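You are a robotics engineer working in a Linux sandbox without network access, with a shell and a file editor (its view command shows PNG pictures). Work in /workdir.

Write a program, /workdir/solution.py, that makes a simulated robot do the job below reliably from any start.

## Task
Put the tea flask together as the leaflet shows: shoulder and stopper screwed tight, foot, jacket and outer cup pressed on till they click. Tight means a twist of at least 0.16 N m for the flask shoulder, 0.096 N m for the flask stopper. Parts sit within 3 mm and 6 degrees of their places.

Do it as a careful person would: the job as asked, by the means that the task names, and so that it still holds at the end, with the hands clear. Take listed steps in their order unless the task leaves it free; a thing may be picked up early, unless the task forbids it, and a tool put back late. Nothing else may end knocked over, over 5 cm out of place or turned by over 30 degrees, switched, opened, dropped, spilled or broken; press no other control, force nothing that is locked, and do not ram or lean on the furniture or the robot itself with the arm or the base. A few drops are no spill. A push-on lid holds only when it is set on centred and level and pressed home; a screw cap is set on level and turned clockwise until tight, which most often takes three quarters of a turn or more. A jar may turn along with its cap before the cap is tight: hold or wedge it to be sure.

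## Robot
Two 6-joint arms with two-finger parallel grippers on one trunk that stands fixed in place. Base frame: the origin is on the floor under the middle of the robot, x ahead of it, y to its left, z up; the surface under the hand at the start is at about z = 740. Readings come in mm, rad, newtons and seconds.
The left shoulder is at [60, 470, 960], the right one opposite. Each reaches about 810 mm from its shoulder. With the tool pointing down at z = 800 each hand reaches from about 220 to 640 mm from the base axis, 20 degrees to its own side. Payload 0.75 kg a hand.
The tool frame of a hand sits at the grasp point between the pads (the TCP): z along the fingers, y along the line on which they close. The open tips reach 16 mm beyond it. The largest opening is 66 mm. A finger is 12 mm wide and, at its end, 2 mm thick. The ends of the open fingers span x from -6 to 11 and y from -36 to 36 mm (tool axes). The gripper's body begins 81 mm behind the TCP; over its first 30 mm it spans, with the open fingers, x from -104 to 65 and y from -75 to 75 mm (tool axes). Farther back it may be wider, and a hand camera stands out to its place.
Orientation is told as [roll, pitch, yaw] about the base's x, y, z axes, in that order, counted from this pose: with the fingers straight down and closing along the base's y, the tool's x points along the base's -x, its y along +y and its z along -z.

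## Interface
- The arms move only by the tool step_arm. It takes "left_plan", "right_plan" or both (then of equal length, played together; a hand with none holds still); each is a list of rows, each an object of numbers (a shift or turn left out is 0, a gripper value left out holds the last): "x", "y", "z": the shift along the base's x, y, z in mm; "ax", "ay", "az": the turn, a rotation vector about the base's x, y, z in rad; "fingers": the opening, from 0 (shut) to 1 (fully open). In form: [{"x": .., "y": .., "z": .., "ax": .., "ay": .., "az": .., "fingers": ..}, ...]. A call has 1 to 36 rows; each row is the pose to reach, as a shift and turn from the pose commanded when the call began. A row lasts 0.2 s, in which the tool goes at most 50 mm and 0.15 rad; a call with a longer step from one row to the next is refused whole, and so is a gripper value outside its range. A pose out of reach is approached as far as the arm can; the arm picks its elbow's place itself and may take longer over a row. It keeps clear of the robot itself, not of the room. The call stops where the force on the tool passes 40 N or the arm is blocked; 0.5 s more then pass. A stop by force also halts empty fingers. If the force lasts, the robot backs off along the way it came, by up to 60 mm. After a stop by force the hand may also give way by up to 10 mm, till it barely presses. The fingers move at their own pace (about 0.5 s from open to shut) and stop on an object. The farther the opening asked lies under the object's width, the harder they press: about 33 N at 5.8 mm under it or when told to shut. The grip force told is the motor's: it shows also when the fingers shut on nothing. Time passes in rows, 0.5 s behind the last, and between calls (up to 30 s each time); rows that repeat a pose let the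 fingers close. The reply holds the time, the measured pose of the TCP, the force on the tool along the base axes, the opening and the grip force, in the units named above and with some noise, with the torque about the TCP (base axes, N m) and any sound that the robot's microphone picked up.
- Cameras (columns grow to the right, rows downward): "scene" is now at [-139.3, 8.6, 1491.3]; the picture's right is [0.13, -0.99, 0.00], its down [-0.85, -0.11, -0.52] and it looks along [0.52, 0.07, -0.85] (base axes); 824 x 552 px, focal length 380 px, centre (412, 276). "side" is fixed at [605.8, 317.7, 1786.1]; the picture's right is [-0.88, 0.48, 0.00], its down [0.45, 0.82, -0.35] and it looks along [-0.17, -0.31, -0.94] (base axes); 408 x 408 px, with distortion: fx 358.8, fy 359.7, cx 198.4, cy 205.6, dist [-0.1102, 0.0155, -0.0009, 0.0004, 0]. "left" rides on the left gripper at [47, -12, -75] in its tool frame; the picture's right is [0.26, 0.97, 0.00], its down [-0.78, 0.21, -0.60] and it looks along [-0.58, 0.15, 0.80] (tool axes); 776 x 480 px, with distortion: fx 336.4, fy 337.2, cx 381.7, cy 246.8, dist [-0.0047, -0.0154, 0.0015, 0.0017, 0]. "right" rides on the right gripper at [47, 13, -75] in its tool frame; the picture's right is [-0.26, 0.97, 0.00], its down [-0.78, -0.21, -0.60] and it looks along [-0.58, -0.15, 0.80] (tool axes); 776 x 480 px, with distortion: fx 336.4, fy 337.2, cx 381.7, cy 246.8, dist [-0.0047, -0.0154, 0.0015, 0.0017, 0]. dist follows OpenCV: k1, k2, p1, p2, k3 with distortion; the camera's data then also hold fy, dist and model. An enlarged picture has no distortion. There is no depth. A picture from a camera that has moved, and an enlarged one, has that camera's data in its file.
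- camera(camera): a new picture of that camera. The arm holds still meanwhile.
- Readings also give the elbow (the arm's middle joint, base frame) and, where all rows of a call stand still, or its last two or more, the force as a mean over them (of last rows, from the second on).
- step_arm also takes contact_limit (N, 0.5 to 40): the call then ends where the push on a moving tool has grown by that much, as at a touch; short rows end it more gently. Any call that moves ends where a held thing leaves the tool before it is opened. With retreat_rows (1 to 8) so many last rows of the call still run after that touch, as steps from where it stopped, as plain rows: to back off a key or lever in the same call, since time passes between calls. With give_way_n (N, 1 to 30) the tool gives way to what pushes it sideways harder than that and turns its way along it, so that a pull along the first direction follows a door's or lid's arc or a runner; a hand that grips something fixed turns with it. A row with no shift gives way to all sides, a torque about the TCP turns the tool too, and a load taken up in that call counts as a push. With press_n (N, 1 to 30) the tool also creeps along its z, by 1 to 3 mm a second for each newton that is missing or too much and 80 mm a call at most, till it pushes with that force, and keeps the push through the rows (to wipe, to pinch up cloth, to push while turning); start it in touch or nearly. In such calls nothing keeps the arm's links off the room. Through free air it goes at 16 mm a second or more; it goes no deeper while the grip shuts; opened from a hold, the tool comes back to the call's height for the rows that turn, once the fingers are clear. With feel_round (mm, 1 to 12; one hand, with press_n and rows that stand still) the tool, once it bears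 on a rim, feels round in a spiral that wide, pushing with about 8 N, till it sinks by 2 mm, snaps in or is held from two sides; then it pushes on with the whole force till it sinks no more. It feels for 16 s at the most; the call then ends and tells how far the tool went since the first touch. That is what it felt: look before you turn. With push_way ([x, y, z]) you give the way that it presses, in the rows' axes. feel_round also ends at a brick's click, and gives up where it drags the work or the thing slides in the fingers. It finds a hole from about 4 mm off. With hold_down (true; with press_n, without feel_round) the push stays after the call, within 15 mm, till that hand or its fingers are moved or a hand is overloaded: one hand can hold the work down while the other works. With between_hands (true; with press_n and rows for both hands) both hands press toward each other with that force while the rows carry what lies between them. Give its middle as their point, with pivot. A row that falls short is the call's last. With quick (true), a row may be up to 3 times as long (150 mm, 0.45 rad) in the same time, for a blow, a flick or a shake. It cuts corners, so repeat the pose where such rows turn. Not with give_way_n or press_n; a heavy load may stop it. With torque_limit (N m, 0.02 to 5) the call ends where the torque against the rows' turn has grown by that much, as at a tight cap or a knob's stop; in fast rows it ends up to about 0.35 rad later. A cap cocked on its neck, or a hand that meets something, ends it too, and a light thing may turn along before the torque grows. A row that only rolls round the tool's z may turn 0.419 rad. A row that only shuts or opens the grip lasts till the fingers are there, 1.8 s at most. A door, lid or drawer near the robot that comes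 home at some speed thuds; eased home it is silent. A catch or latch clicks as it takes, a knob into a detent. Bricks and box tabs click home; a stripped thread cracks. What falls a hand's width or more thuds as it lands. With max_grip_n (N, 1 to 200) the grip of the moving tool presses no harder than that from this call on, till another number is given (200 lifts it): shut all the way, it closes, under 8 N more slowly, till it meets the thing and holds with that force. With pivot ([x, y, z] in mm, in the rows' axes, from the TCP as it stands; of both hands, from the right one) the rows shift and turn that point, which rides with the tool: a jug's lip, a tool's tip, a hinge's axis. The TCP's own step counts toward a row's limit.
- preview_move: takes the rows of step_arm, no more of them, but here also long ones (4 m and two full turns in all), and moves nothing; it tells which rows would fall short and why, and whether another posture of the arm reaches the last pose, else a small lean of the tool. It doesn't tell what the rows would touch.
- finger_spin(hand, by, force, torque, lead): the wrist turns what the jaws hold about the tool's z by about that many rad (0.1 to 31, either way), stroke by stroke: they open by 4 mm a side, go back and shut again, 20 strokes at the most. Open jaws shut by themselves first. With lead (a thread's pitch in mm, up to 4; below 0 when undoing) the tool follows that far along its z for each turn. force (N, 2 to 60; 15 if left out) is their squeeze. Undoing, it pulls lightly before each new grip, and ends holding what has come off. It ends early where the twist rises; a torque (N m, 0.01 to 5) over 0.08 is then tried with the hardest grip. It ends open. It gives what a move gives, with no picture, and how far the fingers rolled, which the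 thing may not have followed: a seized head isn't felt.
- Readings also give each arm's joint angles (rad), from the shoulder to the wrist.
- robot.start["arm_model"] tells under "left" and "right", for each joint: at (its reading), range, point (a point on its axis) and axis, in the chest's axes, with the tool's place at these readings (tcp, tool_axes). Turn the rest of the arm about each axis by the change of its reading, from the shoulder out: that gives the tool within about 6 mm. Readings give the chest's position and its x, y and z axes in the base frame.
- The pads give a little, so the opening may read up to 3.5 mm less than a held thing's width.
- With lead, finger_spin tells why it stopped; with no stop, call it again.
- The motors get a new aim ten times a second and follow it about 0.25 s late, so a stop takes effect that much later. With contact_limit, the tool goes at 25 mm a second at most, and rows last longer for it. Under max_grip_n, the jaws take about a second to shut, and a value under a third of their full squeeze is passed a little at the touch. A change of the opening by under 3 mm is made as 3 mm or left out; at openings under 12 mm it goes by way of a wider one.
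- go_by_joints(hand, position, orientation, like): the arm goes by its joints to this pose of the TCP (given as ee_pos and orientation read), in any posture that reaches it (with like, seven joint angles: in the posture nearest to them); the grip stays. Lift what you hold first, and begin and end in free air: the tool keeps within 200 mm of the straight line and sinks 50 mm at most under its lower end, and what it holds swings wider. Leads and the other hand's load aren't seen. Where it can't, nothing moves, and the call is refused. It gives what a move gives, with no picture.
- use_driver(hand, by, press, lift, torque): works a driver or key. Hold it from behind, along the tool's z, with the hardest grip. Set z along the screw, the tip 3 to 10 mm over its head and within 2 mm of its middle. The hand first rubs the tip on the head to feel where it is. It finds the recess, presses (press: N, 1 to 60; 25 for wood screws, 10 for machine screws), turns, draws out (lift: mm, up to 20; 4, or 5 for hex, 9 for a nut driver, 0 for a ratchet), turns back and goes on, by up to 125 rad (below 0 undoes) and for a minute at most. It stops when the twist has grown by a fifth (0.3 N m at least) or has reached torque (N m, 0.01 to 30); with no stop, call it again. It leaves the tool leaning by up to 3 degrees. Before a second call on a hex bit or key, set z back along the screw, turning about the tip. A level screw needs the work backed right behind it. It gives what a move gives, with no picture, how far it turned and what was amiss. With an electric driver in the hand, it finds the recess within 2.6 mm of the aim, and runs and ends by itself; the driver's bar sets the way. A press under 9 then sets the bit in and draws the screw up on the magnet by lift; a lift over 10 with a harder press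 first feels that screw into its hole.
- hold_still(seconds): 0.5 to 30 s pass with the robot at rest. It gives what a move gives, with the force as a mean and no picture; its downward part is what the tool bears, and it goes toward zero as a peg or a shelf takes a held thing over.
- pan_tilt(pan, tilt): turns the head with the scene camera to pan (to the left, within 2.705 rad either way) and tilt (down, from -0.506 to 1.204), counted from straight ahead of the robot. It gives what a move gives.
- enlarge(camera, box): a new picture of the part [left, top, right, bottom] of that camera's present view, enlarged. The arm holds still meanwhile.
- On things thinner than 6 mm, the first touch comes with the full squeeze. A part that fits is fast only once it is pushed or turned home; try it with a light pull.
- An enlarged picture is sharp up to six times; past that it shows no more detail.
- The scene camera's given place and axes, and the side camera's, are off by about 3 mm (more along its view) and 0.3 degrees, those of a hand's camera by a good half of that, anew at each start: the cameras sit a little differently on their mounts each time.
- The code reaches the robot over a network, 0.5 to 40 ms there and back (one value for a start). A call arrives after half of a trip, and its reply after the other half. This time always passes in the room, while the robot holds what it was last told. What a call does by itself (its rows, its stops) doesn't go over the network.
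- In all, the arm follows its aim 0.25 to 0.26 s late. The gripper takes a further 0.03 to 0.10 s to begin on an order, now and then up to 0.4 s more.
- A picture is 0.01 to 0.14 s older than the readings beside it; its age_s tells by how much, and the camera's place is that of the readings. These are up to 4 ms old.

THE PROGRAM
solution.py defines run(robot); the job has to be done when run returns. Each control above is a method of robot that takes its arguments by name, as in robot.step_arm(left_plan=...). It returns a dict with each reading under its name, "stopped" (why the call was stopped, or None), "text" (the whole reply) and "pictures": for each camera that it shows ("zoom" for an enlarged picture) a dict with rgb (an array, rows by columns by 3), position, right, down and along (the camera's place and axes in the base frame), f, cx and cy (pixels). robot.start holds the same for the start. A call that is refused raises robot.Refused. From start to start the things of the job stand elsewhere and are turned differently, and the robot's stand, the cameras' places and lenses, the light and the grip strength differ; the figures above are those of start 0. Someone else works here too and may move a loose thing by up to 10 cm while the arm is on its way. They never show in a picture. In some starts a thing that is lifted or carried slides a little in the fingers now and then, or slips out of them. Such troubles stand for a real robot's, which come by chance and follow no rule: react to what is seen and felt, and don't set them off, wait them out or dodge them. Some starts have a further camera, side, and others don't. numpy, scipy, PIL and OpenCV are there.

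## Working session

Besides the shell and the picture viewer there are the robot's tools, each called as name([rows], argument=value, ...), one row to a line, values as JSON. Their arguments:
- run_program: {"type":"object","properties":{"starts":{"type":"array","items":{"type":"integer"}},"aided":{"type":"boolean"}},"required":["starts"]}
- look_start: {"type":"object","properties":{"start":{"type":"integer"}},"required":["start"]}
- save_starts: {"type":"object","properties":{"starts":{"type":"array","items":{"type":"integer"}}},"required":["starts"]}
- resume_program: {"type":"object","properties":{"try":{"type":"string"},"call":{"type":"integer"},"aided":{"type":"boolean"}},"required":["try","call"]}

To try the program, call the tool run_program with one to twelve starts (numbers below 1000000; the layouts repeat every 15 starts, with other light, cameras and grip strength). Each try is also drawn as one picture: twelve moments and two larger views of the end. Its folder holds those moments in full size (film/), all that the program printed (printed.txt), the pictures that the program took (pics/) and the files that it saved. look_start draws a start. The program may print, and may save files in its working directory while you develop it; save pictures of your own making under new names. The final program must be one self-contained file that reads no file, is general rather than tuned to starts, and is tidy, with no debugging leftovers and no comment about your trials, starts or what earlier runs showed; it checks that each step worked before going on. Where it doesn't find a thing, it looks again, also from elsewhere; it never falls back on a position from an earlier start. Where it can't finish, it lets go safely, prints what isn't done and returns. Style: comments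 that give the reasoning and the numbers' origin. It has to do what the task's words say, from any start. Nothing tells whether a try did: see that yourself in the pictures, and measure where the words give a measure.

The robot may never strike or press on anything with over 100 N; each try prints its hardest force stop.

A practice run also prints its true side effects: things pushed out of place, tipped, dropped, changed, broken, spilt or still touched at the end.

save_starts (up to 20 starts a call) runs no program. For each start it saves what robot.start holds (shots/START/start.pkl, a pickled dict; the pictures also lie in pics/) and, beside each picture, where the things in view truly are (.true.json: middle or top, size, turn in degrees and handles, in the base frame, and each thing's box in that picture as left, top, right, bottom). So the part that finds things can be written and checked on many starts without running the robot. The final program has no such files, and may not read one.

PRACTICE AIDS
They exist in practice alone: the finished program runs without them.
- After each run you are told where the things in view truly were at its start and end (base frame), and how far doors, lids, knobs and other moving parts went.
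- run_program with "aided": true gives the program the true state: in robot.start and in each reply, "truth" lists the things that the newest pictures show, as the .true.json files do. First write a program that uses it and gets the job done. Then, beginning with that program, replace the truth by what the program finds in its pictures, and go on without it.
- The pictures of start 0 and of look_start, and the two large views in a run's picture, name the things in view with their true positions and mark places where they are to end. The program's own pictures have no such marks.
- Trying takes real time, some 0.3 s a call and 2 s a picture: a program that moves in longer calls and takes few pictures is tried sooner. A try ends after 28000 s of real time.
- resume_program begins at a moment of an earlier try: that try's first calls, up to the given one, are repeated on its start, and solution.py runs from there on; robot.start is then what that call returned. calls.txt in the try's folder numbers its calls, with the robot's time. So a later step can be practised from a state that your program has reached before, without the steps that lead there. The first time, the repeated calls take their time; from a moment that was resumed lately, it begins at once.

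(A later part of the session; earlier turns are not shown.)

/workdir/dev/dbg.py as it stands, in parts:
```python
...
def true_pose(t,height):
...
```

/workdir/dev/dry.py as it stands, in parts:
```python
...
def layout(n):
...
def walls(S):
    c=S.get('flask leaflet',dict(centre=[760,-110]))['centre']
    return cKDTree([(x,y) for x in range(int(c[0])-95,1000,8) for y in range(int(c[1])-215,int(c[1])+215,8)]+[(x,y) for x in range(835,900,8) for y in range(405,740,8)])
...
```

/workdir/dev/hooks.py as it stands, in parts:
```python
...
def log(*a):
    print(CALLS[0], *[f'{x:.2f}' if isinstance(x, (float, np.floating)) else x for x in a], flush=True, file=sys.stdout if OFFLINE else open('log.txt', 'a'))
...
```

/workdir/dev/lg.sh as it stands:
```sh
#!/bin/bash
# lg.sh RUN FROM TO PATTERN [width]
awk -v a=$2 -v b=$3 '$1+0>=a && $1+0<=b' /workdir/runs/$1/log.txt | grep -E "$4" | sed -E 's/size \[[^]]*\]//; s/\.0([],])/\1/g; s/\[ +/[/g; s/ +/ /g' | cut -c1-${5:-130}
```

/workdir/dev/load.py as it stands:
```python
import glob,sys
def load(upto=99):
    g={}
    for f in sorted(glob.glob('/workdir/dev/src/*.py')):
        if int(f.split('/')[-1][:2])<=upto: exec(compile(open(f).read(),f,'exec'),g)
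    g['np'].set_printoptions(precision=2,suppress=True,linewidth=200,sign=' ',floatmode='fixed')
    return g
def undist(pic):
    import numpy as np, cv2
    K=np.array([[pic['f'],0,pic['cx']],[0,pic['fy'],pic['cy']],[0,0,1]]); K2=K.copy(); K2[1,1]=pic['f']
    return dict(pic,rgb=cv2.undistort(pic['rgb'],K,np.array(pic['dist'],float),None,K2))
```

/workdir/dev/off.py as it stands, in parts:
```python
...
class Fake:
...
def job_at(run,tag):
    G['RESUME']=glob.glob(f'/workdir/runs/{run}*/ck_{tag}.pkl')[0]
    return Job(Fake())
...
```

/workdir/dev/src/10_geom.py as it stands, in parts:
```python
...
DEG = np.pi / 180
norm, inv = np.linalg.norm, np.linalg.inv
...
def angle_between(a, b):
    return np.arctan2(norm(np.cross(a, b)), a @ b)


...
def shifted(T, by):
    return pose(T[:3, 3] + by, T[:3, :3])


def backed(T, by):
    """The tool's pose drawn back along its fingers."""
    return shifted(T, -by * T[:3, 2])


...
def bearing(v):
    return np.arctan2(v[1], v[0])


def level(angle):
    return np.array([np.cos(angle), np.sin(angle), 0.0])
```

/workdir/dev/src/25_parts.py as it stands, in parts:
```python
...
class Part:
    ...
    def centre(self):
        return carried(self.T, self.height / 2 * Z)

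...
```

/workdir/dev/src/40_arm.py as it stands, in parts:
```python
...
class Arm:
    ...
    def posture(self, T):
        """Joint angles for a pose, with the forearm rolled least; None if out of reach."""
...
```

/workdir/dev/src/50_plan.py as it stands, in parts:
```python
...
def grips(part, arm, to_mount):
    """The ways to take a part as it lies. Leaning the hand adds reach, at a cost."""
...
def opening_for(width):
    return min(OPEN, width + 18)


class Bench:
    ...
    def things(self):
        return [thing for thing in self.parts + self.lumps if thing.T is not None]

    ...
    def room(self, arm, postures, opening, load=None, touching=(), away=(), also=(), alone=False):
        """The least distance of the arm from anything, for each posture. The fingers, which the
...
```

run_program(starts=[15,18,20,26,29,23,24,6], aided=true)

```text
start 15: the program ran to its end; ended at 2163 s after 1130 calls; force stops 0; side effects: none; picture: runs/028_start15/film.png
truly, at the start (base frame, mm): flask boot middle [537.0, 70.0, 746.0], turned 22.0 degrees; liner cushion middle [631.0, 151.0, 752.0], turned -52.0 degrees; steel liner middle [375.0, 269.0, 764.0], turned -146.0 degrees; carry loop middle [457.0, -291.0, 748.0], turned 63.0 degrees; neck gasket middle [393.0, -18.0, 745.0], turned 147.0 degrees; tea strainer middle [522.0, -10.0, 767.0], turned -5.0 degrees; inner cup middle [449.0, -174.0, 764.0], turned 50.0 degrees; flask foot middle [537.0, 203.0, 755.0], turned -169.0 degrees; flask jacket middle [277.0, 268.0, 772.0], turned 101.0 degrees; flask shoulder middle [291.0, -50.0, 767.0], turned 9.0 degrees; flask stopper middle [609.0, -89.0, 753.0], turned -34.0 degrees; outer cup middle [377.0, 471.0, 766.0], turned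 -74.0 degrees; liner block middle [610.0, 290.0, 752.0], turned -90.0 degrees
truly, at the end (base frame, mm): flask boot middle [330.0, 77.0, 746.0], turned -61.0 degrees; liner cushion middle [330.0, 77.0, 772.0], turned -8.0 degrees; steel liner middle [330.0, 77.0, 855.0], turned -56.0 degrees; carry loop middle [341.0, 88.0, 890.0], turned 46.0 degrees; neck gasket middle [329.0, 77.0, 925.0], turned -117.0 degrees; tea strainer middle [330.0, 77.0, 922.0], turned 59.0 degrees; inner cup middle [330.0, 78.0, 958.0], turned 140.0 degrees; flask foot middle [330.0, 77.0, 759.0], turned -119.0 degrees; flask jacket middle [330.0, 77.0, 839.0], turned 80.0 degrees; flask shoulder middle [330.0, 77.0, 933.0], turned -90.0 degrees; flask stopper middle [330.0, 77.0, 964.0], turned -87.0 degrees; outer cup middle [330.0, 77.0, 961.0], turned -29.0 degrees
liner: the left arm did not get there: out of reach
stopper: the stopper cannot be made out at the flask
The flask is together.

start 18: the program ran to its end; ended at 1913 s after 1038 calls; force stops 0; side effects: none; picture: runs/028_start18/film.png
truly, at the start (base frame, mm): flask boot middle [654.0, 194.0, 746.0], turned -8.0 degrees; liner cushion middle [519.0, 210.0, 752.0], turned 143.0 degrees; steel liner middle [269.0, 313.0, 764.0], turned 56.0 degrees; carry loop middle [512.0, -187.0, 748.0], turned 172.0 degrees; neck gasket middle [621.0, 302.0, 745.0], turned -148.0 degrees; tea strainer middle [551.0, 16.0, 767.0], turned 65.0 degrees; inner cup middle [407.0, -106.0, 764.0], turned -96.0 degrees; flask foot middle [300.0, 509.0, 755.0], turned 32.0 degrees; flask jacket middle [352.0, 389.0, 772.0], turned 95.0 degrees; flask shoulder middle [344.0, 65.0, 767.0], turned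 104.0 degrees; flask stopper middle [620.0, -29.0, 753.0], turned 54.0 degrees; outer cup middle [427.0, 264.0, 766.0], turned -92.0 degrees
truly, at the end (base frame, mm): flask boot middle [373.0, 140.0, 746.0], turned -28.0 degrees; liner cushion middle [373.0, 139.0, 772.0], turned -139.0 degrees; steel liner middle [373.0, 139.0, 855.0], turned 31.0 degrees; carry loop middle [360.0, 147.0, 890.0], turned 149.0 degrees; neck gasket middle [373.0, 140.0, 925.0], turned -54.0 degrees; tea strainer middle [373.0, 139.0, 922.0], turned 140.0 degrees; inner cup middle [374.0, 140.0, 958.0], turned 9.0 degrees; flask foot middle [373.0, 140.0, 759.0], turned 66.0 degrees; flask jacket middle [373.0, 140.0, 839.0], turned 159.0 degrees; flask shoulder middle [373.0, 140.0, 933.0], turned 14.0 degrees; flask stopper middle [373.0, 140.0, 964.0], turned 71.0 degrees; outer cup middle [373.0, 140.0, 961.0], turned -61.0 degrees
The flask is together.

start 20: the program ran to its end; ended at 1997 s after 1086 calls; force stops 0; side effects: none; picture: runs/028_start20/film.png
truly, at the start (base frame, mm): flask boot middle [657.0, 200.0, 746.0], turned 126.0 degrees; liner cushion middle [458.0, 180.0, 752.0], turned -11.0 degrees; steel liner middle [603.0, 309.0, 764.0], turned -95.0 degrees; carry loop middle [562.0, 64.0, 748.0], turned 62.0 degrees; neck gasket middle [539.0, -143.0, 745.0], turned -57.0 degrees; tea strainer middle [566.0, 180.0, 767.0], turned -178.0 degrees; inner cup middle [424.0, -81.0, 764.0], turned -59.0 degrees; flask foot middle [384.0, 354.0, 755.0], turned 3.0 degrees; flask jacket middle [389.0, 643.0, 772.0], turned 140.0 degrees; flask shoulder middle [389.0, 94.0, 767.0], turned 142.0 degrees; flask stopper middle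 [675.0, 69.0, 753.0], turned 153.0 degrees; outer cup middle [297.0, 507.0, 766.0], turned 18.0 degrees; liner block middle [610.0, 390.0, 752.0], turned -90.0 degrees
truly, at the end (base frame, mm): flask boot middle [344.0, 122.0, 746.0], turned 98.0 degrees; liner cushion middle [345.0, 122.0, 772.0], turned 68.0 degrees; steel liner middle [345.0, 123.0, 855.0], turned 27.0 degrees; carry loop middle [358.0, 128.0, 890.0], turned 24.0 degrees; neck gasket middle [344.0, 123.0, 925.0], turned 46.0 degrees; tea strainer middle [345.0, 122.0, 922.0], turned -103.0 degrees; inner cup middle [344.0, 122.0, 958.0], turned 19.0 degrees; flask foot middle [344.0, 122.0, 759.0], turned 61.0 degrees; flask jacket middle [344.0, 122.0, 839.0], turned -46.0 degrees; flask shoulder middle [344.0, 122.0, 933.0], turned 46.0 degrees; flask stopper middle [344.0, 122.0, 964.0], turned 48.0 degrees; outer cup middle [344.0, 122.0, 961.0], turned 48.0 degrees
jacket: the jacket is not where it was
loop: the left arm did not get there: stopped in row 7 (left hand): the held thing left the tool; the commanded pose is now the measured one
The flask is together.

start 26: the program ran to its end; ended at 440 s after 213 calls; force stops 0; side effects: none; picture: runs/028_start26/film.png
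truly, at the start (base frame, mm): flask boot middle [464.0, 192.0, 746.0], turned 0.0 degrees; liner cushion middle [468.0, 302.0, 752.0], turned 2.0 degrees; steel liner middle [285.0, 379.0, 764.0], turned 27.0 degrees; carry loop middle [623.0, -208.0, 748.0], turned -75.0 degrees; neck gasket middle [389.0, -38.0, 745.0], turned -117.0 degrees; tea strainer middle [677.0, 119.0, 767.0], turned -156.0 degrees; inner cup middle [496.0, -164.0, 764.0], turned 48.0 degrees; flask foot middle [631.0, 18.0, 755.0], turned -131.0 degrees; flask jacket middle [434.0, 399.0, 772.0], turned 15.0 degrees; flask shoulder middle [560.0, 149.0, 767.0], turned 102.0 degrees; flask stopper middle [466.0, -32.0, 753.0], turned 128.0 degrees; outer cup middle [392.0, 106.0, 766.0], turned 70.0 degrees; liner block middle [610.0, 240.0, 752.0], turned -90.0 degrees
truly, at the end (base frame, mm): flask boot middle [370.0, 133.0, 746.0], turned -11.0 degrees; liner cushion middle [468.0, 302.0, 752.0], turned 2.0 degrees; steel liner middle [285.0, 379.0, 764.0], turned 27.0 degrees; carry loop middle [623.0, -208.0, 748.0], turned -75.0 degrees; neck gasket middle [466.0, 516.0, 745.0], turned -53.0 degrees; tea strainer middle [503.0, 612.0, 767.0], turned -108.0 degrees; inner cup middle [496.0, -164.0, 764.0], turned 48.0 degrees; flask foot middle [631.0, 18.0, 755.0], turned -131.0 degrees; flask jacket middle [434.0, 399.0, 772.0], turned 15.0 degrees; flask shoulder middle [560.0, 149.0, 767.0], turned 102.0 degrees; flask stopper middle [466.0, -32.0, 753.0], turned 128.0 degrees; outer cup middle [356.0, 492.0, 766.0], turned 125.0 degrees
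foot: the hands have no room to work on the foot
foot: the hands have no room to work on the foot
foot: the hands have no room to work on the foot
foot: the hands have no room to work on the foot
foot: the hands have no room to work on the foot
foot: the hands have no room to work on the foot
foot: the hands have no room to work on the foot
foot: the hands have no room to work on the foot
Not put in: foot, cushion, liner, jacket, loop, gasket, strainer, shoulder, stopper, inner cup, outer cup

start 29: the program ran to its end; ended at 1985 s after 1078 calls; force stops 0; side effects: none; picture: runs/028_start29/film.png
truly, at the start (base frame, mm): flask boot middle [360.0, 167.0, 746.0], turned -61.0 degrees; liner cushion middle [475.0, 289.0, 752.0], turned 12.0 degrees; steel liner middle [362.0, 474.0, 764.0], turned 20.0 degrees; carry loop middle [391.0, -27.0, 748.0], turned 25.0 degrees; neck gasket middle [453.0, 175.0, 745.0], turned 7.0 degrees; tea strainer middle [536.0, -45.0, 767.0], turned -171.0 degrees; inner cup middle [371.0, -158.0, 764.0], turned -104.0 degrees; flask foot middle [527.0, 66.0, 755.0], turned -133.0 degrees; flask jacket middle [715.0, 205.0, 772.0], turned 78.0 degrees; flask shoulder middle [594.0, 230.0, 767.0], turned 104.0 degrees; flask stopper middle [526.0, -266.0, 753.0], turned -20.0 degrees; outer cup middle [337.0, 273.0, 766.0], turned 72.0 degrees; liner block middle [610.0, 340.0, 752.0], turned -90.0 degrees; flask leaflet middle [740.0, -167.0, 873.0], turned -98.0 degrees
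truly, at the end (base frame, mm): flask boot middle [336.0, 139.0, 746.0], turned -67.0 degrees; liner cushion middle [336.0, 139.0, 772.0], turned 69.0 degrees; steel liner middle [336.0, 139.0, 855.0], turned 38.0 degrees; carry loop middle [346.0, 149.0, 890.0], turned 44.0 degrees; neck gasket middle [335.0, 139.0, 925.0], turned 80.0 degrees; tea strainer middle [336.0, 139.0, 922.0], turned -56.0 degrees; inner cup middle [336.0, 140.0, 958.0], turned -14.0 degrees; flask foot middle [336.0, 139.0, 759.0], turned -61.0 degrees; flask jacket middle [336.0, 139.0, 839.0], turned 68.0 degrees; flask shoulder middle [336.0, 139.0, 933.0], turned -21.0 degrees; flask stopper middle [336.0, 139.0, 964.0], turned -51.0 degrees; outer cup middle [336.0, 139.0, 961.0], turned 44.0 degrees
The flask is together.

start 23: the program ran to its end; ended at 2103 s after 1117 calls; force stops 0; side effects: none; picture: runs/028_start23/film.png
truly, at the start (base frame, mm): flask boot middle [562.0, 227.0, 746.0], turned 114.0 degrees; liner cushion middle [513.0, 642.0, 752.0], turned -8.0 degrees; steel liner middle [477.0, 497.0, 764.0], turned -123.0 degrees; carry loop middle [499.0, -112.0, 748.0], turned -117.0 degrees; neck gasket middle [431.0, 285.0, 745.0], turned 0.0 degrees; tea strainer middle [426.0, 153.0, 767.0], turned -14.0 degrees; inner cup middle [364.0, 178.0, 764.0], turned -84.0 degrees; flask foot middle [693.0, 362.0, 755.0], turned 92.0 degrees; flask jacket middle [729.0, 545.0, 772.0], turned 120.0 degrees; flask shoulder middle [502.0, 28.0, 767.0], turned -90.0 degrees; flask stopper middle [481.0, 367.0, 753.0], turned -65.0 degrees; outer cup middle [570.0, 347.0, 766.0], turned -140.0 degrees; liner block middle [610.0, 440.0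, 752.0], turned -90.0 degrees
truly, at the end (base frame, mm): flask boot middle [382.0, 141.0, 746.0], turned 93.0 degrees; liner cushion middle [383.0, 141.0, 772.0], turned 3.0 degrees; steel liner middle [383.0, 141.0, 855.0], turned 23.0 degrees; carry loop middle [394.0, 150.0, 890.0], turned 38.0 degrees; neck gasket middle [382.0, 142.0, 925.0], turned 54.0 degrees; tea strainer middle [383.0, 141.0, 922.0], turned 69.0 degrees; inner cup middle [383.0, 141.0, 958.0], turned 11.0 degrees; flask foot middle [382.0, 141.0, 759.0], turned 179.0 degrees; flask jacket middle [382.0, 141.0, 839.0], turned 101.0 degrees; flask shoulder middle [382.0, 141.0, 933.0], turned 179.0 degrees; flask stopper middle [382.0, 141.0, 964.0], turned 176.0 degrees; outer cup middle [382.0, 141.0, 961.0], turned -80.0 degrees; liner block middle [610.0, 440.0, 752.0], turned -90.0 degrees
liner: the fingers missed the liner
The flask is together.

start 24: the program ran to its end; ended at 2131 s after 1178 calls; force stops 0; side effects: none; picture: runs/028_start24/film.png
truly, at the start (base frame, mm): flask boot middle [369.0, 376.0, 746.0], turned 127.0 degrees; liner cushion middle [471.0, -68.0, 752.0], turned 111.0 degrees; steel liner middle [523.0, 33.0, 764.0], turned 132.0 degrees; carry loop middle [575.0, -171.0, 748.0], turned 8.0 degrees; neck gasket middle [409.0, -224.0, 745.0], turned -97.0 degrees; tea strainer middle [348.0, 65.0, 767.0], turned -154.0 degrees; inner cup middle [573.0, -295.0, 764.0], turned 19.0 degrees; flask foot middle [614.0, 145.0, 755.0], turned -130.0 degrees; flask jacket middle [691.0, 494.0, 772.0], turned -132.0 degrees; flask shoulder middle [346.0, -62.0, 767.0], turned 56.0 degrees; flask stopper middle [648.0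, -347.0, 753.0], turned -172.0 degrees; outer cup middle [512.0, 429.0, 766.0], turned -173.0 degrees; liner block middle [610.0, 290.0, 752.0], turned -90.0 degrees
truly, at the end (base frame, mm): flask boot middle [401.0, 166.0, 746.0], turned 106.0 degrees; liner cushion middle [401.0, 166.0, 772.0], turned 179.0 degrees; steel liner middle [401.0, 167.0, 855.0], turned 34.0 degrees; carry loop middle [388.0, 174.0, 890.0], turned 151.0 degrees; neck gasket middle [401.0, 166.0, 925.0], turned -31.0 degrees; tea strainer middle [401.0, 167.0, 922.0], turned 43.0 degrees; inner cup middle [401.0, 166.0, 958.0], turned 154.0 degrees; flask foot middle [401.0, 166.0, 759.0], turned -53.0 degrees; flask jacket middle [401.0, 166.0, 839.0], turned 129.0 degrees; flask shoulder middle [401.0, 166.0, 933.0], turned -79.0 degrees; flask stopper middle [401.0, 166.0, 964.0], turned 142.0 degrees; outer cup middle [401.0, 166.0, 961.0], turned -128.0 degrees
stopper: the right arm did not get there: out of reach
The flask is together.

start 6: the program ran to its end; ended at 2085 s after 1157 calls; force stops 0; side effects: none; picture: runs/028_start6/film.png
truly, at the start (base frame, mm): flask boot middle [514.0, 187.0, 746.0], turned -145.0 degrees; liner cushion middle [349.0, 252.0, 752.0], turned -89.0 degrees; steel liner middle [671.0, 197.0, 764.0], turned -104.0 degrees; carry loop middle [305.0, 26.0, 748.0], turned -95.0 degrees; neck gasket middle [449.0, 41.0, 745.0], turned -153.0 degrees; tea strainer middle [506.0, -122.0, 767.0], turned 14.0 degrees; inner cup middle [538.0, -22.0, 764.0], turned 52.0 degrees; flask foot middle [718.0, 329.0, 755.0], turned -145.0 degrees; flask jacket middle [484.0, 449.0, 772.0], turned -10.0 degrees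; flask shoulder middle [363.0, -233.0, 767.0], turned -116.0 degrees; flask stopper middle [633.0, 121.0, 753.0], turned 0.0 degrees; outer cup middle [372.0, 136.0, 766.0], turned -133.0 degrees; flask leaflet middle [733.0, -135.0, 873.0], turned -91.0 degrees
truly, at the end (base frame, mm): flask boot middle [400.0, 142.0, 746.0], turned -161.0 degrees; liner cushion middle [400.0, 141.0, 772.0], turned -15.0 degrees; steel liner middle [400.0, 142.0, 855.0], turned 41.0 degrees; carry loop middle [413.0, 148.0, 890.0], turned 25.0 degrees; neck gasket middle [400.0, 142.0, 925.0], turned -64.0 degrees; inner cup middle [400.0, 142.0, 958.0], turned 112.0 degrees; flask foot middle [400.0, 142.0, 759.0], turned -100.0 degrees; flask jacket middle [400.0, 142.0, 839.0], turned 119.0 degrees; flask shoulder middle [400.0, 142.0, 933.0], turned 169.0 degrees; flask stopper middle [400.0, 142.0, 964.0], turned -150.0 degrees; outer cup middle [400.0, 142.0, 961.0], turned -51.0 degrees
liner: the liner does not sit as it should
The flask is together.
```

```bash
cd /workdir/dev; cp -r src bak/src_028; ./lg.sh 028_start26 0 160 "ferry|TROUBLE|found (foot|strainer|[a-z ]* None)" 130; cat > t2.py <<'E'
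from off import *
job=job_at('028_start26','foot'); b=job.bench; p=b['foot']
print(p.centre,b.walls.query(p.centre[:2]),[ (l.centre,l.half) for l in b.lumps])
for arm in job.arms:
    gs=grips(p,arm,False); o=[]
    for g in gs:
        T=p.T@g.tool; Q=[arm.posture(x) for x in [T, backed(T, 25), backed(T, g.depth + 35), shifted(T, 40 * Z)]]
        if all(q is not None for q in Q):
            r=b.room(arm,np.array(Q),opening_for(g.width),touching=[p],alone=True).min(); w=b.walls; b.walls=None
            r2=b.room(arm,np.array(Q),opening_for(g.width),touching=[p],alone=True).min(); b.walls=w
            o.append((round(r),round(r2),round(angle_between(T[:3,2],-Z)/DEG)))
    print(arm.name,len(o),sorted(o)[::-1][:8])
im=np.zeros((700,450,3),'u1')
for x,y in b.walls.data: cv2.circle(im,(int((x-140)/2),int((820-y)/2)),2,(0,0,255),-1)
for t in b.things(): cv2.circle(im,(int((t.centre[0]-140)/2),int((820-t.centre[1])/2)),int(t.radius/2),(0,255,0))
s=cv2.imread(sorted(glob.glob('/workdir/runs/028_start26/o/0018*'))[0]); s=cv2.resize(s,None,fx=700/s.shape[0],fy=700/s.shape[0])
cv2.imwrite('/workdir/pics/a.png',np.hstack([im,s]))
E
python3 t2.py
```

```text
18 found strainer (array([679.54, 121.64, 767.00]), array([0.00, 0.00, 1.00])) TRUE [677, 119, 767] tilt 0 yaw -156.0 z [740, 794]
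18 found foot (array([633.94, 20.37, 755.00]), array([-0.00, 0.00, 1.00])) TRUE [631, 18, 755] tilt 0 yaw -131.0 z [740, 770]
19 ferry outer cup left lean 0.00 [395.45 107.28 766.00] -> [360.00 504.00 740.00]
48 ferry boot left lean 0.00 [466.85 194.06 746.50] -> [380.00 140.00 740.00]
77 ferry gasket left lean 0.00 [392.77 -36.62 745.00] -> [470.00 526.00 740.00]
109 ferry strainer left lean 37.00 [679.54 121.64 767.00] -> [514.00 614.00 740.00]
145 TROUBLE foot the hands have no room to work on the foot
157 TROUBLE foot the hands have no room to work on the foot
[ 633.93   20.38  755.00] (114.13084759024505, 316) [(array([ 610.92,  241.36,  752.50]), array([ 33.85,  32.89,  12.50]))]
left 4 [(8, 8, 53), (7, 7, 48), (4, 4, 53), (-7, -7, 53)]
right 0 []
```

View /workdir/pics/a.png

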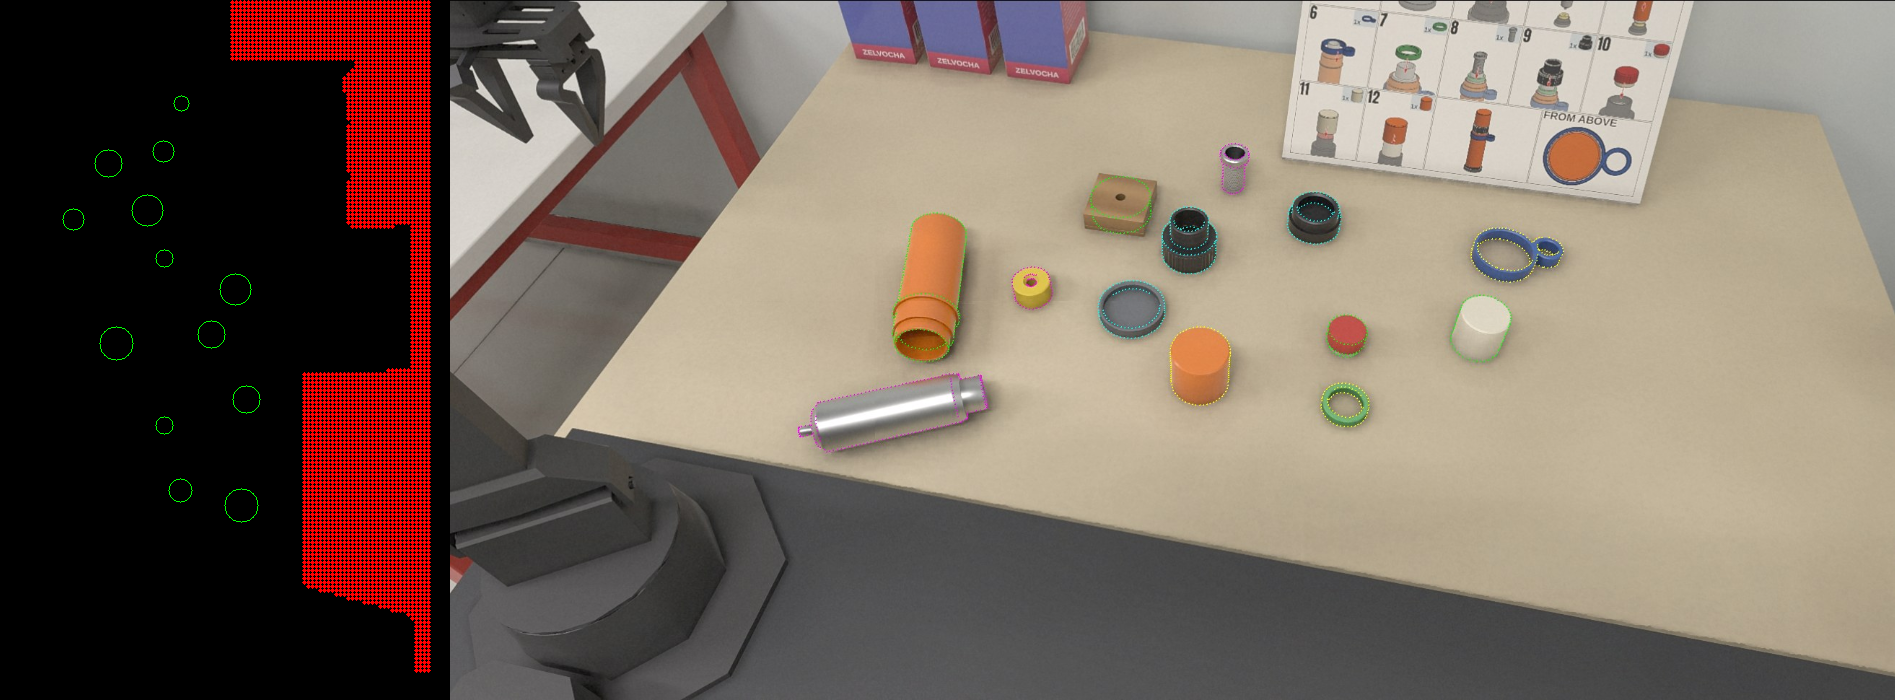

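```bash
cd /workdir/dev && cat > t2.py <<'E'
from dry import *
job=job_at('028_start26','foot'); b=job.bench
print([ (j['range']) for j in Fake().start['arm_model']['left']['joints']] if 'joints' in Fake().start['arm_model']['left'] else Fake().start['arm_model']['left'].keys())
def ok(p,arm):
    for g in grips(p,arm,False):
        T=p.T@g.tool
        if all(arm.posture(x) is not None for x in [T, backed(T, g.depth + 35), shifted(T, 40 * Z)]): return True
for n in range(15):
    S=layout(n); o=[]
    for p in b.parts:
        T0=dbg.true_pose(S[dbg.TRUE[p.name]],p.height); m=[]
        for arm in job.arms:
            p.T=T0; d=level(bearing(p.centre-arm.shoulder))
            if norm((p.centre-arm.shoulder)[:2])<660: m.append(99); continue
            best=-99
            for s in range(-20,46,3):
                p.T=shifted(T0,s*d)
                if ok(p,arm): best=s
                else: break
            m.append(best)
        if max(m)<40: o.append((p.name,m))
    print(n,o)
import re
for f in sorted(glob.glob('/workdir/runs/02[78]*/log.txt')):
    l=[x for x in open(f) if x.startswith('18 found stopper')][0]; v=[float(x) for x in re.findall(r'-?\d+\.\d+',l)]
    print(f.split('/')[3][4:],np.round(np.subtract(v[:2],v[6:8])).astype(int).tolist(),end='; ')
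E
python3 t2.py
```

```text
dict_keys(['at', 'range', 'point', 'axis', 'slides', 'tcp', 'tool_axes'])
0 []
1 [('jacket', [22, -99])]
2 []
3 [('stopper', [-11, 25])]
4 []
5 [('stopper', [4, -99])]
6 []
7 []
8 []
9 []
10 [('jacket', [37, -99]), ('stopper', [16, 19])]
11 [('foot', [13, -11])]
12 []
13 []
14 [('jacket', [19, -99])]
start10 [-5, -2]; Traceback (most recent call last):
  File "/workdir/dev/t2.py", line 25, in <module>
    l=[x for x in open(f) if x.startswith('18 found stopper')][0]; v=[float(x) for x in re.findall(r'-?\d+\.\d+',l)]
      ~~~~~~~~~~~~~~~~~~~~~~~~~~~~~~~~~~~~~~~~~~~~~~~~~~~~~~~~^^^
IndexError: list index out of range
```

```bash
cd /workdir/dev && wc -l src/* && cat src/50_plan.py
```

```text
    82 src/10_geom.py
   128 src/20_shapes.py
   122 src/25_parts.py
   267 src/30_vision.py
   237 src/40_arm.py
   380 src/50_plan.py
    90 src/55_eyes.py
   166 src/60_survey.py
   287 src/70_handle.py
   241 src/80_fit.py
   149 src/90_job.py
  2149 total
# ---------------------------------------------------------------- planning

# A way to take a part: the tool's pose in the part's frame and the width between the pads.
Grip = collections.namedtuple('Grip', 'cost tool width depth')
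# The robot's own deck, in front of which the table begins; the robot keeps 15 mm off it by itself.
DECK_FRONT, DECK_TOP, DECK_GAP = 155.0, 860.0, 15.0
# The hand's body reaches 75 mm to each side: so much must be free round the flask, and more.
BEST_SITE, SITE_ROOM = np.array([385.0, 140.0, TABLE]), 90.0
# Room in mm round the hand: for work guided by a camera, and for blind moves.
NEAR, FAR = 11.0, 28.0


@functools.lru_cache
def hand_points(opening):
    """Points on the fingers, and on the rest of the hand."""
    skins = [slab.skin() for slab in hand_slabs(opening)]
    return np.concatenate(skins[:2]), np.concatenate(skins[2:])


def pillar(place, radius, height):
    thing = Part('pillar', [(0, 0), (radius, 0), (radius, height), (0, height)])
    thing.T = pose([place[0], place[1], TABLE])
    return thing


def cheapest(options, rate):
    """The option with the least cost plus rating, and that sum. Options are (cost, option); the
    rating, which is slow to work out, is never negative, and infinite where it is of no use."""
    best, least = None, np.inf
    for cost, option in sorted(options, key=lambda pair: pair[0]):
        if cost >= least:
            break
        cost += rate(option)
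        if cost < least:
            best, least = option, cost
    return best, least


def supposing(part, T, check):
    """What the check would give if the part lay at T, or were gone."""
    was, part.T = part.T, T
    outcome, part.T = check(), was
    return outcome


def grips(part, arm, to_mount):
    """The ways to take a part as it lies. Leaning the hand adds reach, at a cost."""
    found = []

    def add(cost, R, point, behind, width, depth):
        # What is to be screwed has to lie on the wrist's axis, a little off the pads' middle.
        T = pose(point - R @ (TIP * [not (to_mount and part.twist), 1, 1] - behind * Z), R)
        found.append(Grip(cost, inv(part.T) @ T, width, depth))

    if abs(part.axis[2]) < 0.7:
        # On its side: across its axis, pitched along it or rolled round it.
        rolls, offsets = (0, 15, -15, 26, -26, 34, -34, 41, -41), (0, -35, 14, 42) if part.long and not to_mount else (0,)
        for flip, pitch, roll, offset in itertools.product((0, np.pi), range(-45, 46, 15), rolls, offsets):
            point = carried(part.T, part.pinch or part.height / 2 * Z) + offset * part.axis
            R = turn(roll * DEG * part.axis) @ tool_axes(bearing(part.axis) + flip, pitch * DEG)
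            behind = part.behind if abs(roll) < 20 else 6
            if not to_mount or (part.long and abs(roll) < 20 and -0.55 < R[:, 2] @ part.axis < 0.05):
                add(0.25 * abs(roll) + 0.1 * abs(pitch) + 0.3 * abs(offset), R, point, behind, part.width, behind + 0.6 * part.radius)
        return found
    if part.axis[2] < 0:
        return found
    leans = (0,) if to_mount and (part.twist or part.click) else (0, 10, 20) if to_mount else (0, 12, 22, 30, 37, 43, 48, 53)
    outward = bearing(part.centre - arm.shoulder)
    # Inside a ring, a fingertip is in the way of what the ring goes over: it dips in only a little.
    eye, depth = part.shapes[-1].at.any(), 2.5 if to_mount else 5.0
    for lean, turn_by in itertools.product(leans, range(-165, 166, 15)):
        heading, cost = outward + turn_by * DEG, 0.3 * lean + 0.01 * abs(turn_by)
        R = tool_axes(heading, lean * DEG)
        if lean and abs(turn_by) > 45:
            continue
        if part.pinch and not (eye and abs(R[:, 1] @ part.T[:3, 0]) > 0.25):
            # At the very end of the reach, the tips take only the top.
            height, behind = (part.pinch[2], part.behind) if lean < 45 else (max(part.pinch[2], part.height - 5.5), 3.5)
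            add(cost, R, carried(part.T, (*part.pinch[:2], height)), behind, part.width, part.height - height + behind)
        for side in (1, -1) if part.wall and not (to_mount and part.pinch) else ():
            point = part.T[:3, 3] + side * (part.radius - part.wall / 2) * R[:, 1] + (part.height - depth + 2) * Z
            if not eye or norm(point - carried(part.T, part.pinch)) > 38:
                add(cost + 3, R, point, 2, part.wall, depth)
    return found


def opening_for(width):
    return min(OPEN, width + 18)


class Bench:
    """What stands where on the table, and the room that leaves the arms.

    parts   the flask's parts        built  those that are in place, the boot first
    lumps   other, low things        walls  the ground taken by tall things, as a tree of points
    misses  tool poses at which taking a part has gone wrong
    """

    def __init__(self, left, right):
        self.left, self.right = left, right
        self.parts, self.built, self.lumps, self.walls, self.chosen = flask_parts(), [], [], None, None
        self.misses = []

    def __getitem__(self, name):
        return next(part for part in self.parts if part.name == name)

    @property
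    def site(self):
        return self.parts[0].T[:3, 3] if self.built else self.chosen

    def things(self):
        return [thing for thing in self.parts + self.lumps if thing.T is not None]

    def loose(self):
        return [part for part in self.parts[len(self.built):] if part.T is not None]

    def on_flask(self, part):
        return part is not self.parts[0] and bool(self.built) and norm((part.centre - self.site)[:2]) < 25

    def slide_flask(self, by):
        for part in self.built:
            part.T = shifted(part.T, by)

    def cloud(self, arm, postures, opening, load):
        """Points on the fingers with their load, on the rest of the hand, and along the forearm."""
        elbow, wrist, R = arm.links(postures)
        front, back = hand_points(round(opening))
        if load is not None:
            front = np.r_[front, load]
        tcp = (wrist + WRIST * R[..., 2])[:, None]
        forearm = wrist[:, None] + np.linspace(0, 1, 10)[:, None] * (elbow - wrist)[:, None]
        return tcp + front @ R.transpose(0, 2, 1), tcp + back @ R.transpose(0, 2, 1), forearm

    @staticmethod
    def load(part, grip):
        return None if part is None else carried(grip, part.skin())

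    def room(self, arm, postures, opening, load=None, touching=(), away=(), also=(), alone=False):
        """The least distance of the arm from anything, for each posture. The fingers, which the
        camera guides, get by with less, and they and their load may be `touching` some things.
        Things may be `away` by then, or `also` there; the other arm is away if this one is `alone`."""
        front, back, forearm = self.cloud(arm, postures, opening, load)
        other = self.right if arm is self.left else self.left
        clouds = self.cloud(other, [other.q], other.opening, self.load(other.held, other.grip))
        trees = [] if alone else [(cKDTree(np.r_[clouds[0][0], clouds[1][0]]), 8), (cKDTree(clouds[2][0]), 50)]
        least = np.full(len(postures), 99.0)
        for points, slack in ((front, 6), (back, 0), (forearm, -45)):
            height = points[..., 2]
            gaps = [np.maximum(points[..., 0] - DECK_FRONT, height - DECK_TOP) - DECK_GAP]
            if points is not front or not touching:
                gaps.append(height - TABLE)
            if self.walls is not None:
                gaps.append(np.maximum(self.walls.query(points[..., :2], distance_upper_bound=90)[0], height - 1030))
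            gaps += [tree.query(points, distance_upper_bound=130)[0] - radius for tree, radius in trees]
            low, high = points.min((0, 1)) - 170, points.max((0, 1)) + 170
            for thing in [*self.things(), *also]:
                left_out = thing is arm.held or thing in away or (points is front and thing in touching)
                if not left_out and (thing.centre > low).all() and (thing.centre < high).all():
                    gaps.append(thing.distances(points))
            least = np.minimum(least, np.min(gaps, (0, 2)) + slack)
        return least

    def rate(self, arm, poses, opening, **context):
        """How awkward a way through these tool poses is; infinite where it is not free."""
        postures = [arm.posture(T) for T in poses]
        if any(q is None for q in postures):
            return np.inf
        postures = np.array(postures)
        if np.ptp(postures[:, 3]) > 1.0:
            return np.inf
        room = self.room(arm, postures, opening, **context).min()
        # Near its limits a joint leaves no play for corrections.
        play = np.minimum(postures - LOWEST, HIGHEST - postures).min()
        return np.inf if room < NEAR else (0.5 * max(FAR - room, 0) + 40 * max(0.12 - play, 0)
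                                           + 2 * np.abs(postures[:, 3]).max())

    def rate_grip(self, arm, part, grip, **context):
        T, opening = part.T @ grip.tool, opening_for(grip.width)
        # A grip like one that has gone wrong is avoided, and not tried a third time.
        alike = sum(np.exp(-np.sum((difference(T, miss) / np.repeat([25, 0.4], 3)) ** 2)) for miss in self.misses)
        if alike > 1.5 or carried(T, hand_points(round(opening))[0])[:, 2].min() < TABLE + 1.5:
            return np.inf
        return 25 * alike + self.rate(arm, [T, backed(T, 25), backed(T, grip.depth + 35), shifted(T, 40 * Z)], opening,
                                      touching=[part], **context)

    def can_take(self, part, arms, later=False):
        """Now, or later, when the parts before it are in the flask."""
        before = self.parts[:self.parts.index(part)] if later else []
        flask = [pillar(self.site, 42, max(one.seat + one.height for one in before))] if before else []
        return any(self.rate_grip(arm, part, grip, away=before, also=flask, alone=True) < np.inf
                   for arm in arms for grip in grips(part, arm, False))

    def choose_site(self):
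        """A place at which both hands can work at the flask's full height, and to which the fewest
        parts have to be moved. The boot lands up to 20 mm off, so a new place needs that margin."""
        def cost(site, margin):
            far = [norm((site - arm.shoulder)[:2]) for arm in (self.left, self.right)]
            lumps = [lump.distances(site) for lump in self.lumps]
            if not (395 + margin < far[0] < 500 - margin and far[1] < 750 - margin and site[0] > 300 + margin) or min(lumps + [99]) < 90:
                return np.inf
            crowd = sum(part.distances(site + 10 * Z) < SITE_ROOM + margin / 2 for part in self.loose()[1:])
            return 10 * crowd + 0.05 * norm(site - BEST_SITE) + margin / 2 - 3 * np.array_equal(site, self.chosen)
        grid = [np.array([x, y, TABLE]) for x in range(300, 520, 10) for y in range(0, 300, 10)]
        self.chosen = min([(np.r_[self.parts[0].T[:2, 3], TABLE], 0)] + [(site, 22) for site in grid], key=lambda one: cost(*one))[0]

    def in_the_way(self):
        """Parts that are too near the site, or that no hand could take with the flask standing."""
        for part in self.loose()[1:]:
            if part.distances(self.site + 10 * Z) < SITE_ROOM or (
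                    self.can_take(part, (self.left, self.right)) and not self.can_take(part, (self.left, self.right), later=True)):
                yield part

    def mounting(self, part, grip, **context):
        """The part's pose in the flask, turned so that the left hand, which holds it at `grip`,
        has room all the way down, and its fingers do not hide it from the cameras."""
        heights = np.linspace(part.seat, part.gates[0] + 15, 6)
        outward = bearing(self.site - self.left.shoulder)
        options = []
        for yaw in np.arange(24) * 15 * DEG:
            T = pose(self.site, turn(yaw * Z))
            R = T[:3, :3] @ grip[:3, :3].T
            heading = bearing(R[:, 2] if part.long else -R[:, 0])
            wanted = outward if part.long else VIEW_HEADING
            # The loop's eye is to point away from the right hand, which will hold the flask under it.
            eye = carried(T, part.shapes[-1].at) - self.site
            options.append((5 * angle_between(level(heading), level(wanted))
                            + 0.15 * max(eye @ unit(self.right.shoulder - self.site), 0), T))

        def rate(T):
            poses = [shifted(T, h * Z) @ inv(grip) for h in heights]
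            return self.rate(self.left, poses + [backed(poses[0], 70 if part.long else 35)], opening_for(part.width or part.wall),
                             load=self.load(part, grip), touching=self.built, **context)
        return cheapest(options, rate)

    def plan_mount(self, part):
        """A grip by which the left hand can take the part and put it in, or None."""
        def rate(grip):
            cost = self.rate_grip(self.left, part, grip, alone=True)
            # From straight above, a round part ends up in the fingers the same whatever the heading.
            kind = tuple(inv(grip.tool)[:3, 2:].round(1).ravel())
            if cost < np.inf and kind not in known:
                known[kind] = self.mounting(part, inv(grip.tool), away=[part], alone=True)[1]
            return cost + known.get(kind, 0)
        known = {}
        return cheapest([(grip.cost, grip) for grip in grips(part, self.left, True)], rate)[0]

    def plan_regrip(self, part):
        """A grip on a part that is in the flask: by its neck, or else the last grip on it, from
        the side on which there is room."""
        if part.neck:
            point, behind, width = part.neck
            R = turn_onto(Z, part.axis) @ tool_axes(VIEW_HEADING)
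            T = pose(carried(part.T, point) - R @ (TIP - behind * Z), R)
            return Grip(0, inv(part.T) @ T, width, part.height - point[2] + behind)
        T = self.mounting(part, inv(part.taken.tool), away=[part], alone=True)[0]
        if T is None:
            raise Trouble(f'the left hand has no room to take the {part.name} again')
        if len(part.shapes) == 1:
            part.T = pose(part.T[:3, 3], turn_onto(Z, part.axis) @ T[:3, :3])
        return part.taken

    def plan_hold(self, **context):
        """A grip for the right hand on the standing jacket, from the side and under the loop."""
        arm, jacket, options = self.right, self['jacket'], []
        for aside, lean, height in itertools.product(range(-40, 51, 10), (74, 82), (92, 84, 76, 68)):
            R = tool_axes(bearing(jacket.centre - arm.shoulder) + aside * DEG, lean * DEG)
            T = pose(carried(jacket.T, height * Z) - R @ (TIP - 10 * Z), R)
            options.append((0.1 * (abs(aside) + 92 - height), Grip(0, inv(jacket.T) @ T, jacket.width, 30)))
        return cheapest(options, lambda grip: self.rate(arm, [backed(jacket.T @ grip.tool, back) for back in (0, 30, 65)],
                                                        OPEN, touching=self.built, **context))[0]

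    def gap(self, points, but=()):
        """How far the points are from the nearest thing."""
        gaps = [thing.distances(points) for thing in self.things() if thing not in but]
        return np.min(gaps + [self.walls.query(points[..., :2])[0]] if self.walls is not None else gaps, 0)

    def places(self, part, arm, spots):
        """Free poses for the part, with costs: as it lies now but turned about the vertical, or
        stood up again if it has fallen over."""
        ways = [shifted(part.T, -part.centre * [1, 1, 0])]
        if not part.long and abs(part.axis[2]) < 0.7:
            ways.append(pose(TABLE * Z, turn_onto(part.axis, Z) @ part.T[:3, :3]))
        facing, skin = bearing(part.centre - arm.shoulder), part.skin()[::2]
        options = [(cost + 0.02 * abs(more) + 30 * (way is not ways[-1]),
                    pose([*spot, 0], turn((bearing(spot - arm.shoulder[:2]) - facing + more * DEG) * Z)) @ way)
                   for cost, spot in spots for more in (0, 45, -45, 90, -90, 135, -135, 180) for way in ways]
        gaps = self.gap(np.array([carried(T, skin) for _, T in options]), [part]).min(1)
        return [(cost + 0.3 * max(55 - gap, 0), T) for (cost, T), gap in zip(options, gaps) if gap > 22]

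    def spots(self, part, reach):
        """Points of the table, with costs, that are well off the site and within reach of the left hand."""
        grid = np.array(list(itertools.product(range(272, 620, 22), range(-200, 620, 22))), float)
        far, apart = norm(grid - self.left.shoulder[:2], axis=1), norm(grid - self.site[:2], axis=1)
        apart -= part.height / 2 if part.long else part.radius
        cost = 0.01 * norm(grid - part.centre[:2], axis=1) + 0.04 * (far - 480).clip(0) + 0.15 * (150 - apart).clip(0)
        cost += 0.06 * (90 - norm(grid[:, None] - self.lanes()[:, :2], axis=2).min(1)).clip(0)
        return [(cost[i], grid[i]) for i in np.flatnonzero((apart > SITE_ROOM + 20) & (far > 290) & (far < reach))]

    def lanes(self):
        """Points of the table over which the arms lie low when they hold the flask from the side."""
        return np.array([self.site + far * level(bearing(arm.shoulder - self.site))
                         for arm in (self.left, self.right) for far in (120, 200)])

    def hindrances(self, part, needed, possible):
        """The parts next to these points, each with spots that are well clear of them: first
        those without which the work would be possible, then the nearest."""
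        others = [other for other in self.loose() if other is not part and other.distances(needed).min() < 115]
        for other in sorted(others, key=lambda other: (not supposing(other, None, possible), other.distances(needed).min())):
            yield other, [(cost, spot) for cost, spot in self.spots(other, 630) if norm(needed[:, :2] - spot, axis=1).min() > 160]

    def plan_ferry(self, part, spots, check, arms):
        """An arm, a grip and a pose on one of the spots with which the check is passed, or None."""
        def rate(T):
            tool = T @ grip.tool
            cost = np.inf if len(refused) > 15 else self.rate(
                arm, [tool, shifted(tool, 40 * Z), backed(tool, grip.depth + 25)], opening_for(grip.width),
                touching=[part], away=[part], alone=True)
            # The part may land some way off: nearer to the deck, or farther from the left arm.
            for off, more in ((0 * X, np.inf), (-12 * X, 12), (12 * level(bearing(T[:3, 3] - self.left.shoulder)), 12)):
                if cost < np.inf and not supposing(part, shifted(T, off), check):
                    refused.append(T)
                    return cost + more
            return cost

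        options = sorted(((grip.cost + self.rate_grip(arm, part, grip, alone=True), arm, grip)
                          for arm in arms for grip in grips(part, arm, False)), key=lambda option: option[0])
        if not spots:
            return None
        tried, places, best = collections.Counter(), {}, (np.inf, None)
        for cost, arm, grip in options:
            # Grips that lean alike reach alike: two of a kind are enough to try.
            kind, refused = (arm.name, round((part.T @ grip.tool)[2, 2], 2)), []
            tried[kind] += 1
            if cost < best[0] - 6 and tried[kind] <= 2:
                if arm not in places:
                    places[arm] = self.places(part, arm, spots)
                goal, more = cheapest(places[arm], rate)
                if cost + more < best[0]:
                    best = cost + more, (arm, grip, goal)
        return best[1]

    def route(self, arm, goal):
        """Postures that lead to the goal: straight there, or by way of ends lifted and drawn in."""
        context = dict(opening=arm.opening, load=self.load(arm.held, arm.grip))
        ends = np.array([arm.aim, goal])
        end_room, end_places = self.room(arm, ends, **context), [arm.tool(q)[:3, 3] for q in ends]

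        @functools.lru_cache
        def spare(a, b):
            way = np.linspace(a, b, int(np.abs(np.subtract(a, b)).max() / 0.05) + 2)
            _, wrist, R = arm.links(way)
            # Close to its ends a move may have as little room as they have.
            allowed = [room - 3 + 0.15 * norm(wrist + WRIST * R[..., 2] - place, axis=1)
                       for room, place in zip(end_room, end_places)]
            return (self.room(arm, way, **context) - np.minimum(np.min(allowed, 0), FAR)).min()

        def lifted(q):
            T, inward = arm.tool(q), -level(q[0])
            ways = [(h + abs(k), arm.posture(shifted(T, h * Z + k * inward))) for h, k in
                    ((60, 0), (120, 20), (40, 80), (180, 70), (120, 140), (250, 130), (320, 200), (160, -80))]
            ways = [(cost, [tuple(via)]) for cost, via in ways if via is not None]
            # From behind the flask, the hand has to rise before it can be drawn in.
            return [(0, [])] + ways + [(cost + 40, first + via) for _, first in ways[1:2] for cost, via in ways[3:]]

        start, goal = tuple(arm.aim), tuple(goal)
        options = [(a + b, [start, *first, *last[::-1], goal]) for a, first in lifted(arm.aim) for b, last in lifted(ends[1])]

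        def rate(stops):
            lack = -min(spare(a, b) for a, b in zip(stops, stops[1:]))
            return np.inf if lack > 10 else 100 * max(lack, 0)
        stops = cheapest(options, rate)[0]
        if stops is None:
            raise Trouble(f'the {arm.name} arm has no free way')
        return [np.array(stop) for stop in stops[1:]]


# The scene camera looks along +x and the right hand's along about 60 degrees: with this heading
# of the left hand both see between its fingers and past its own camera.
VIEW_HEADING = 40 * DEG
```

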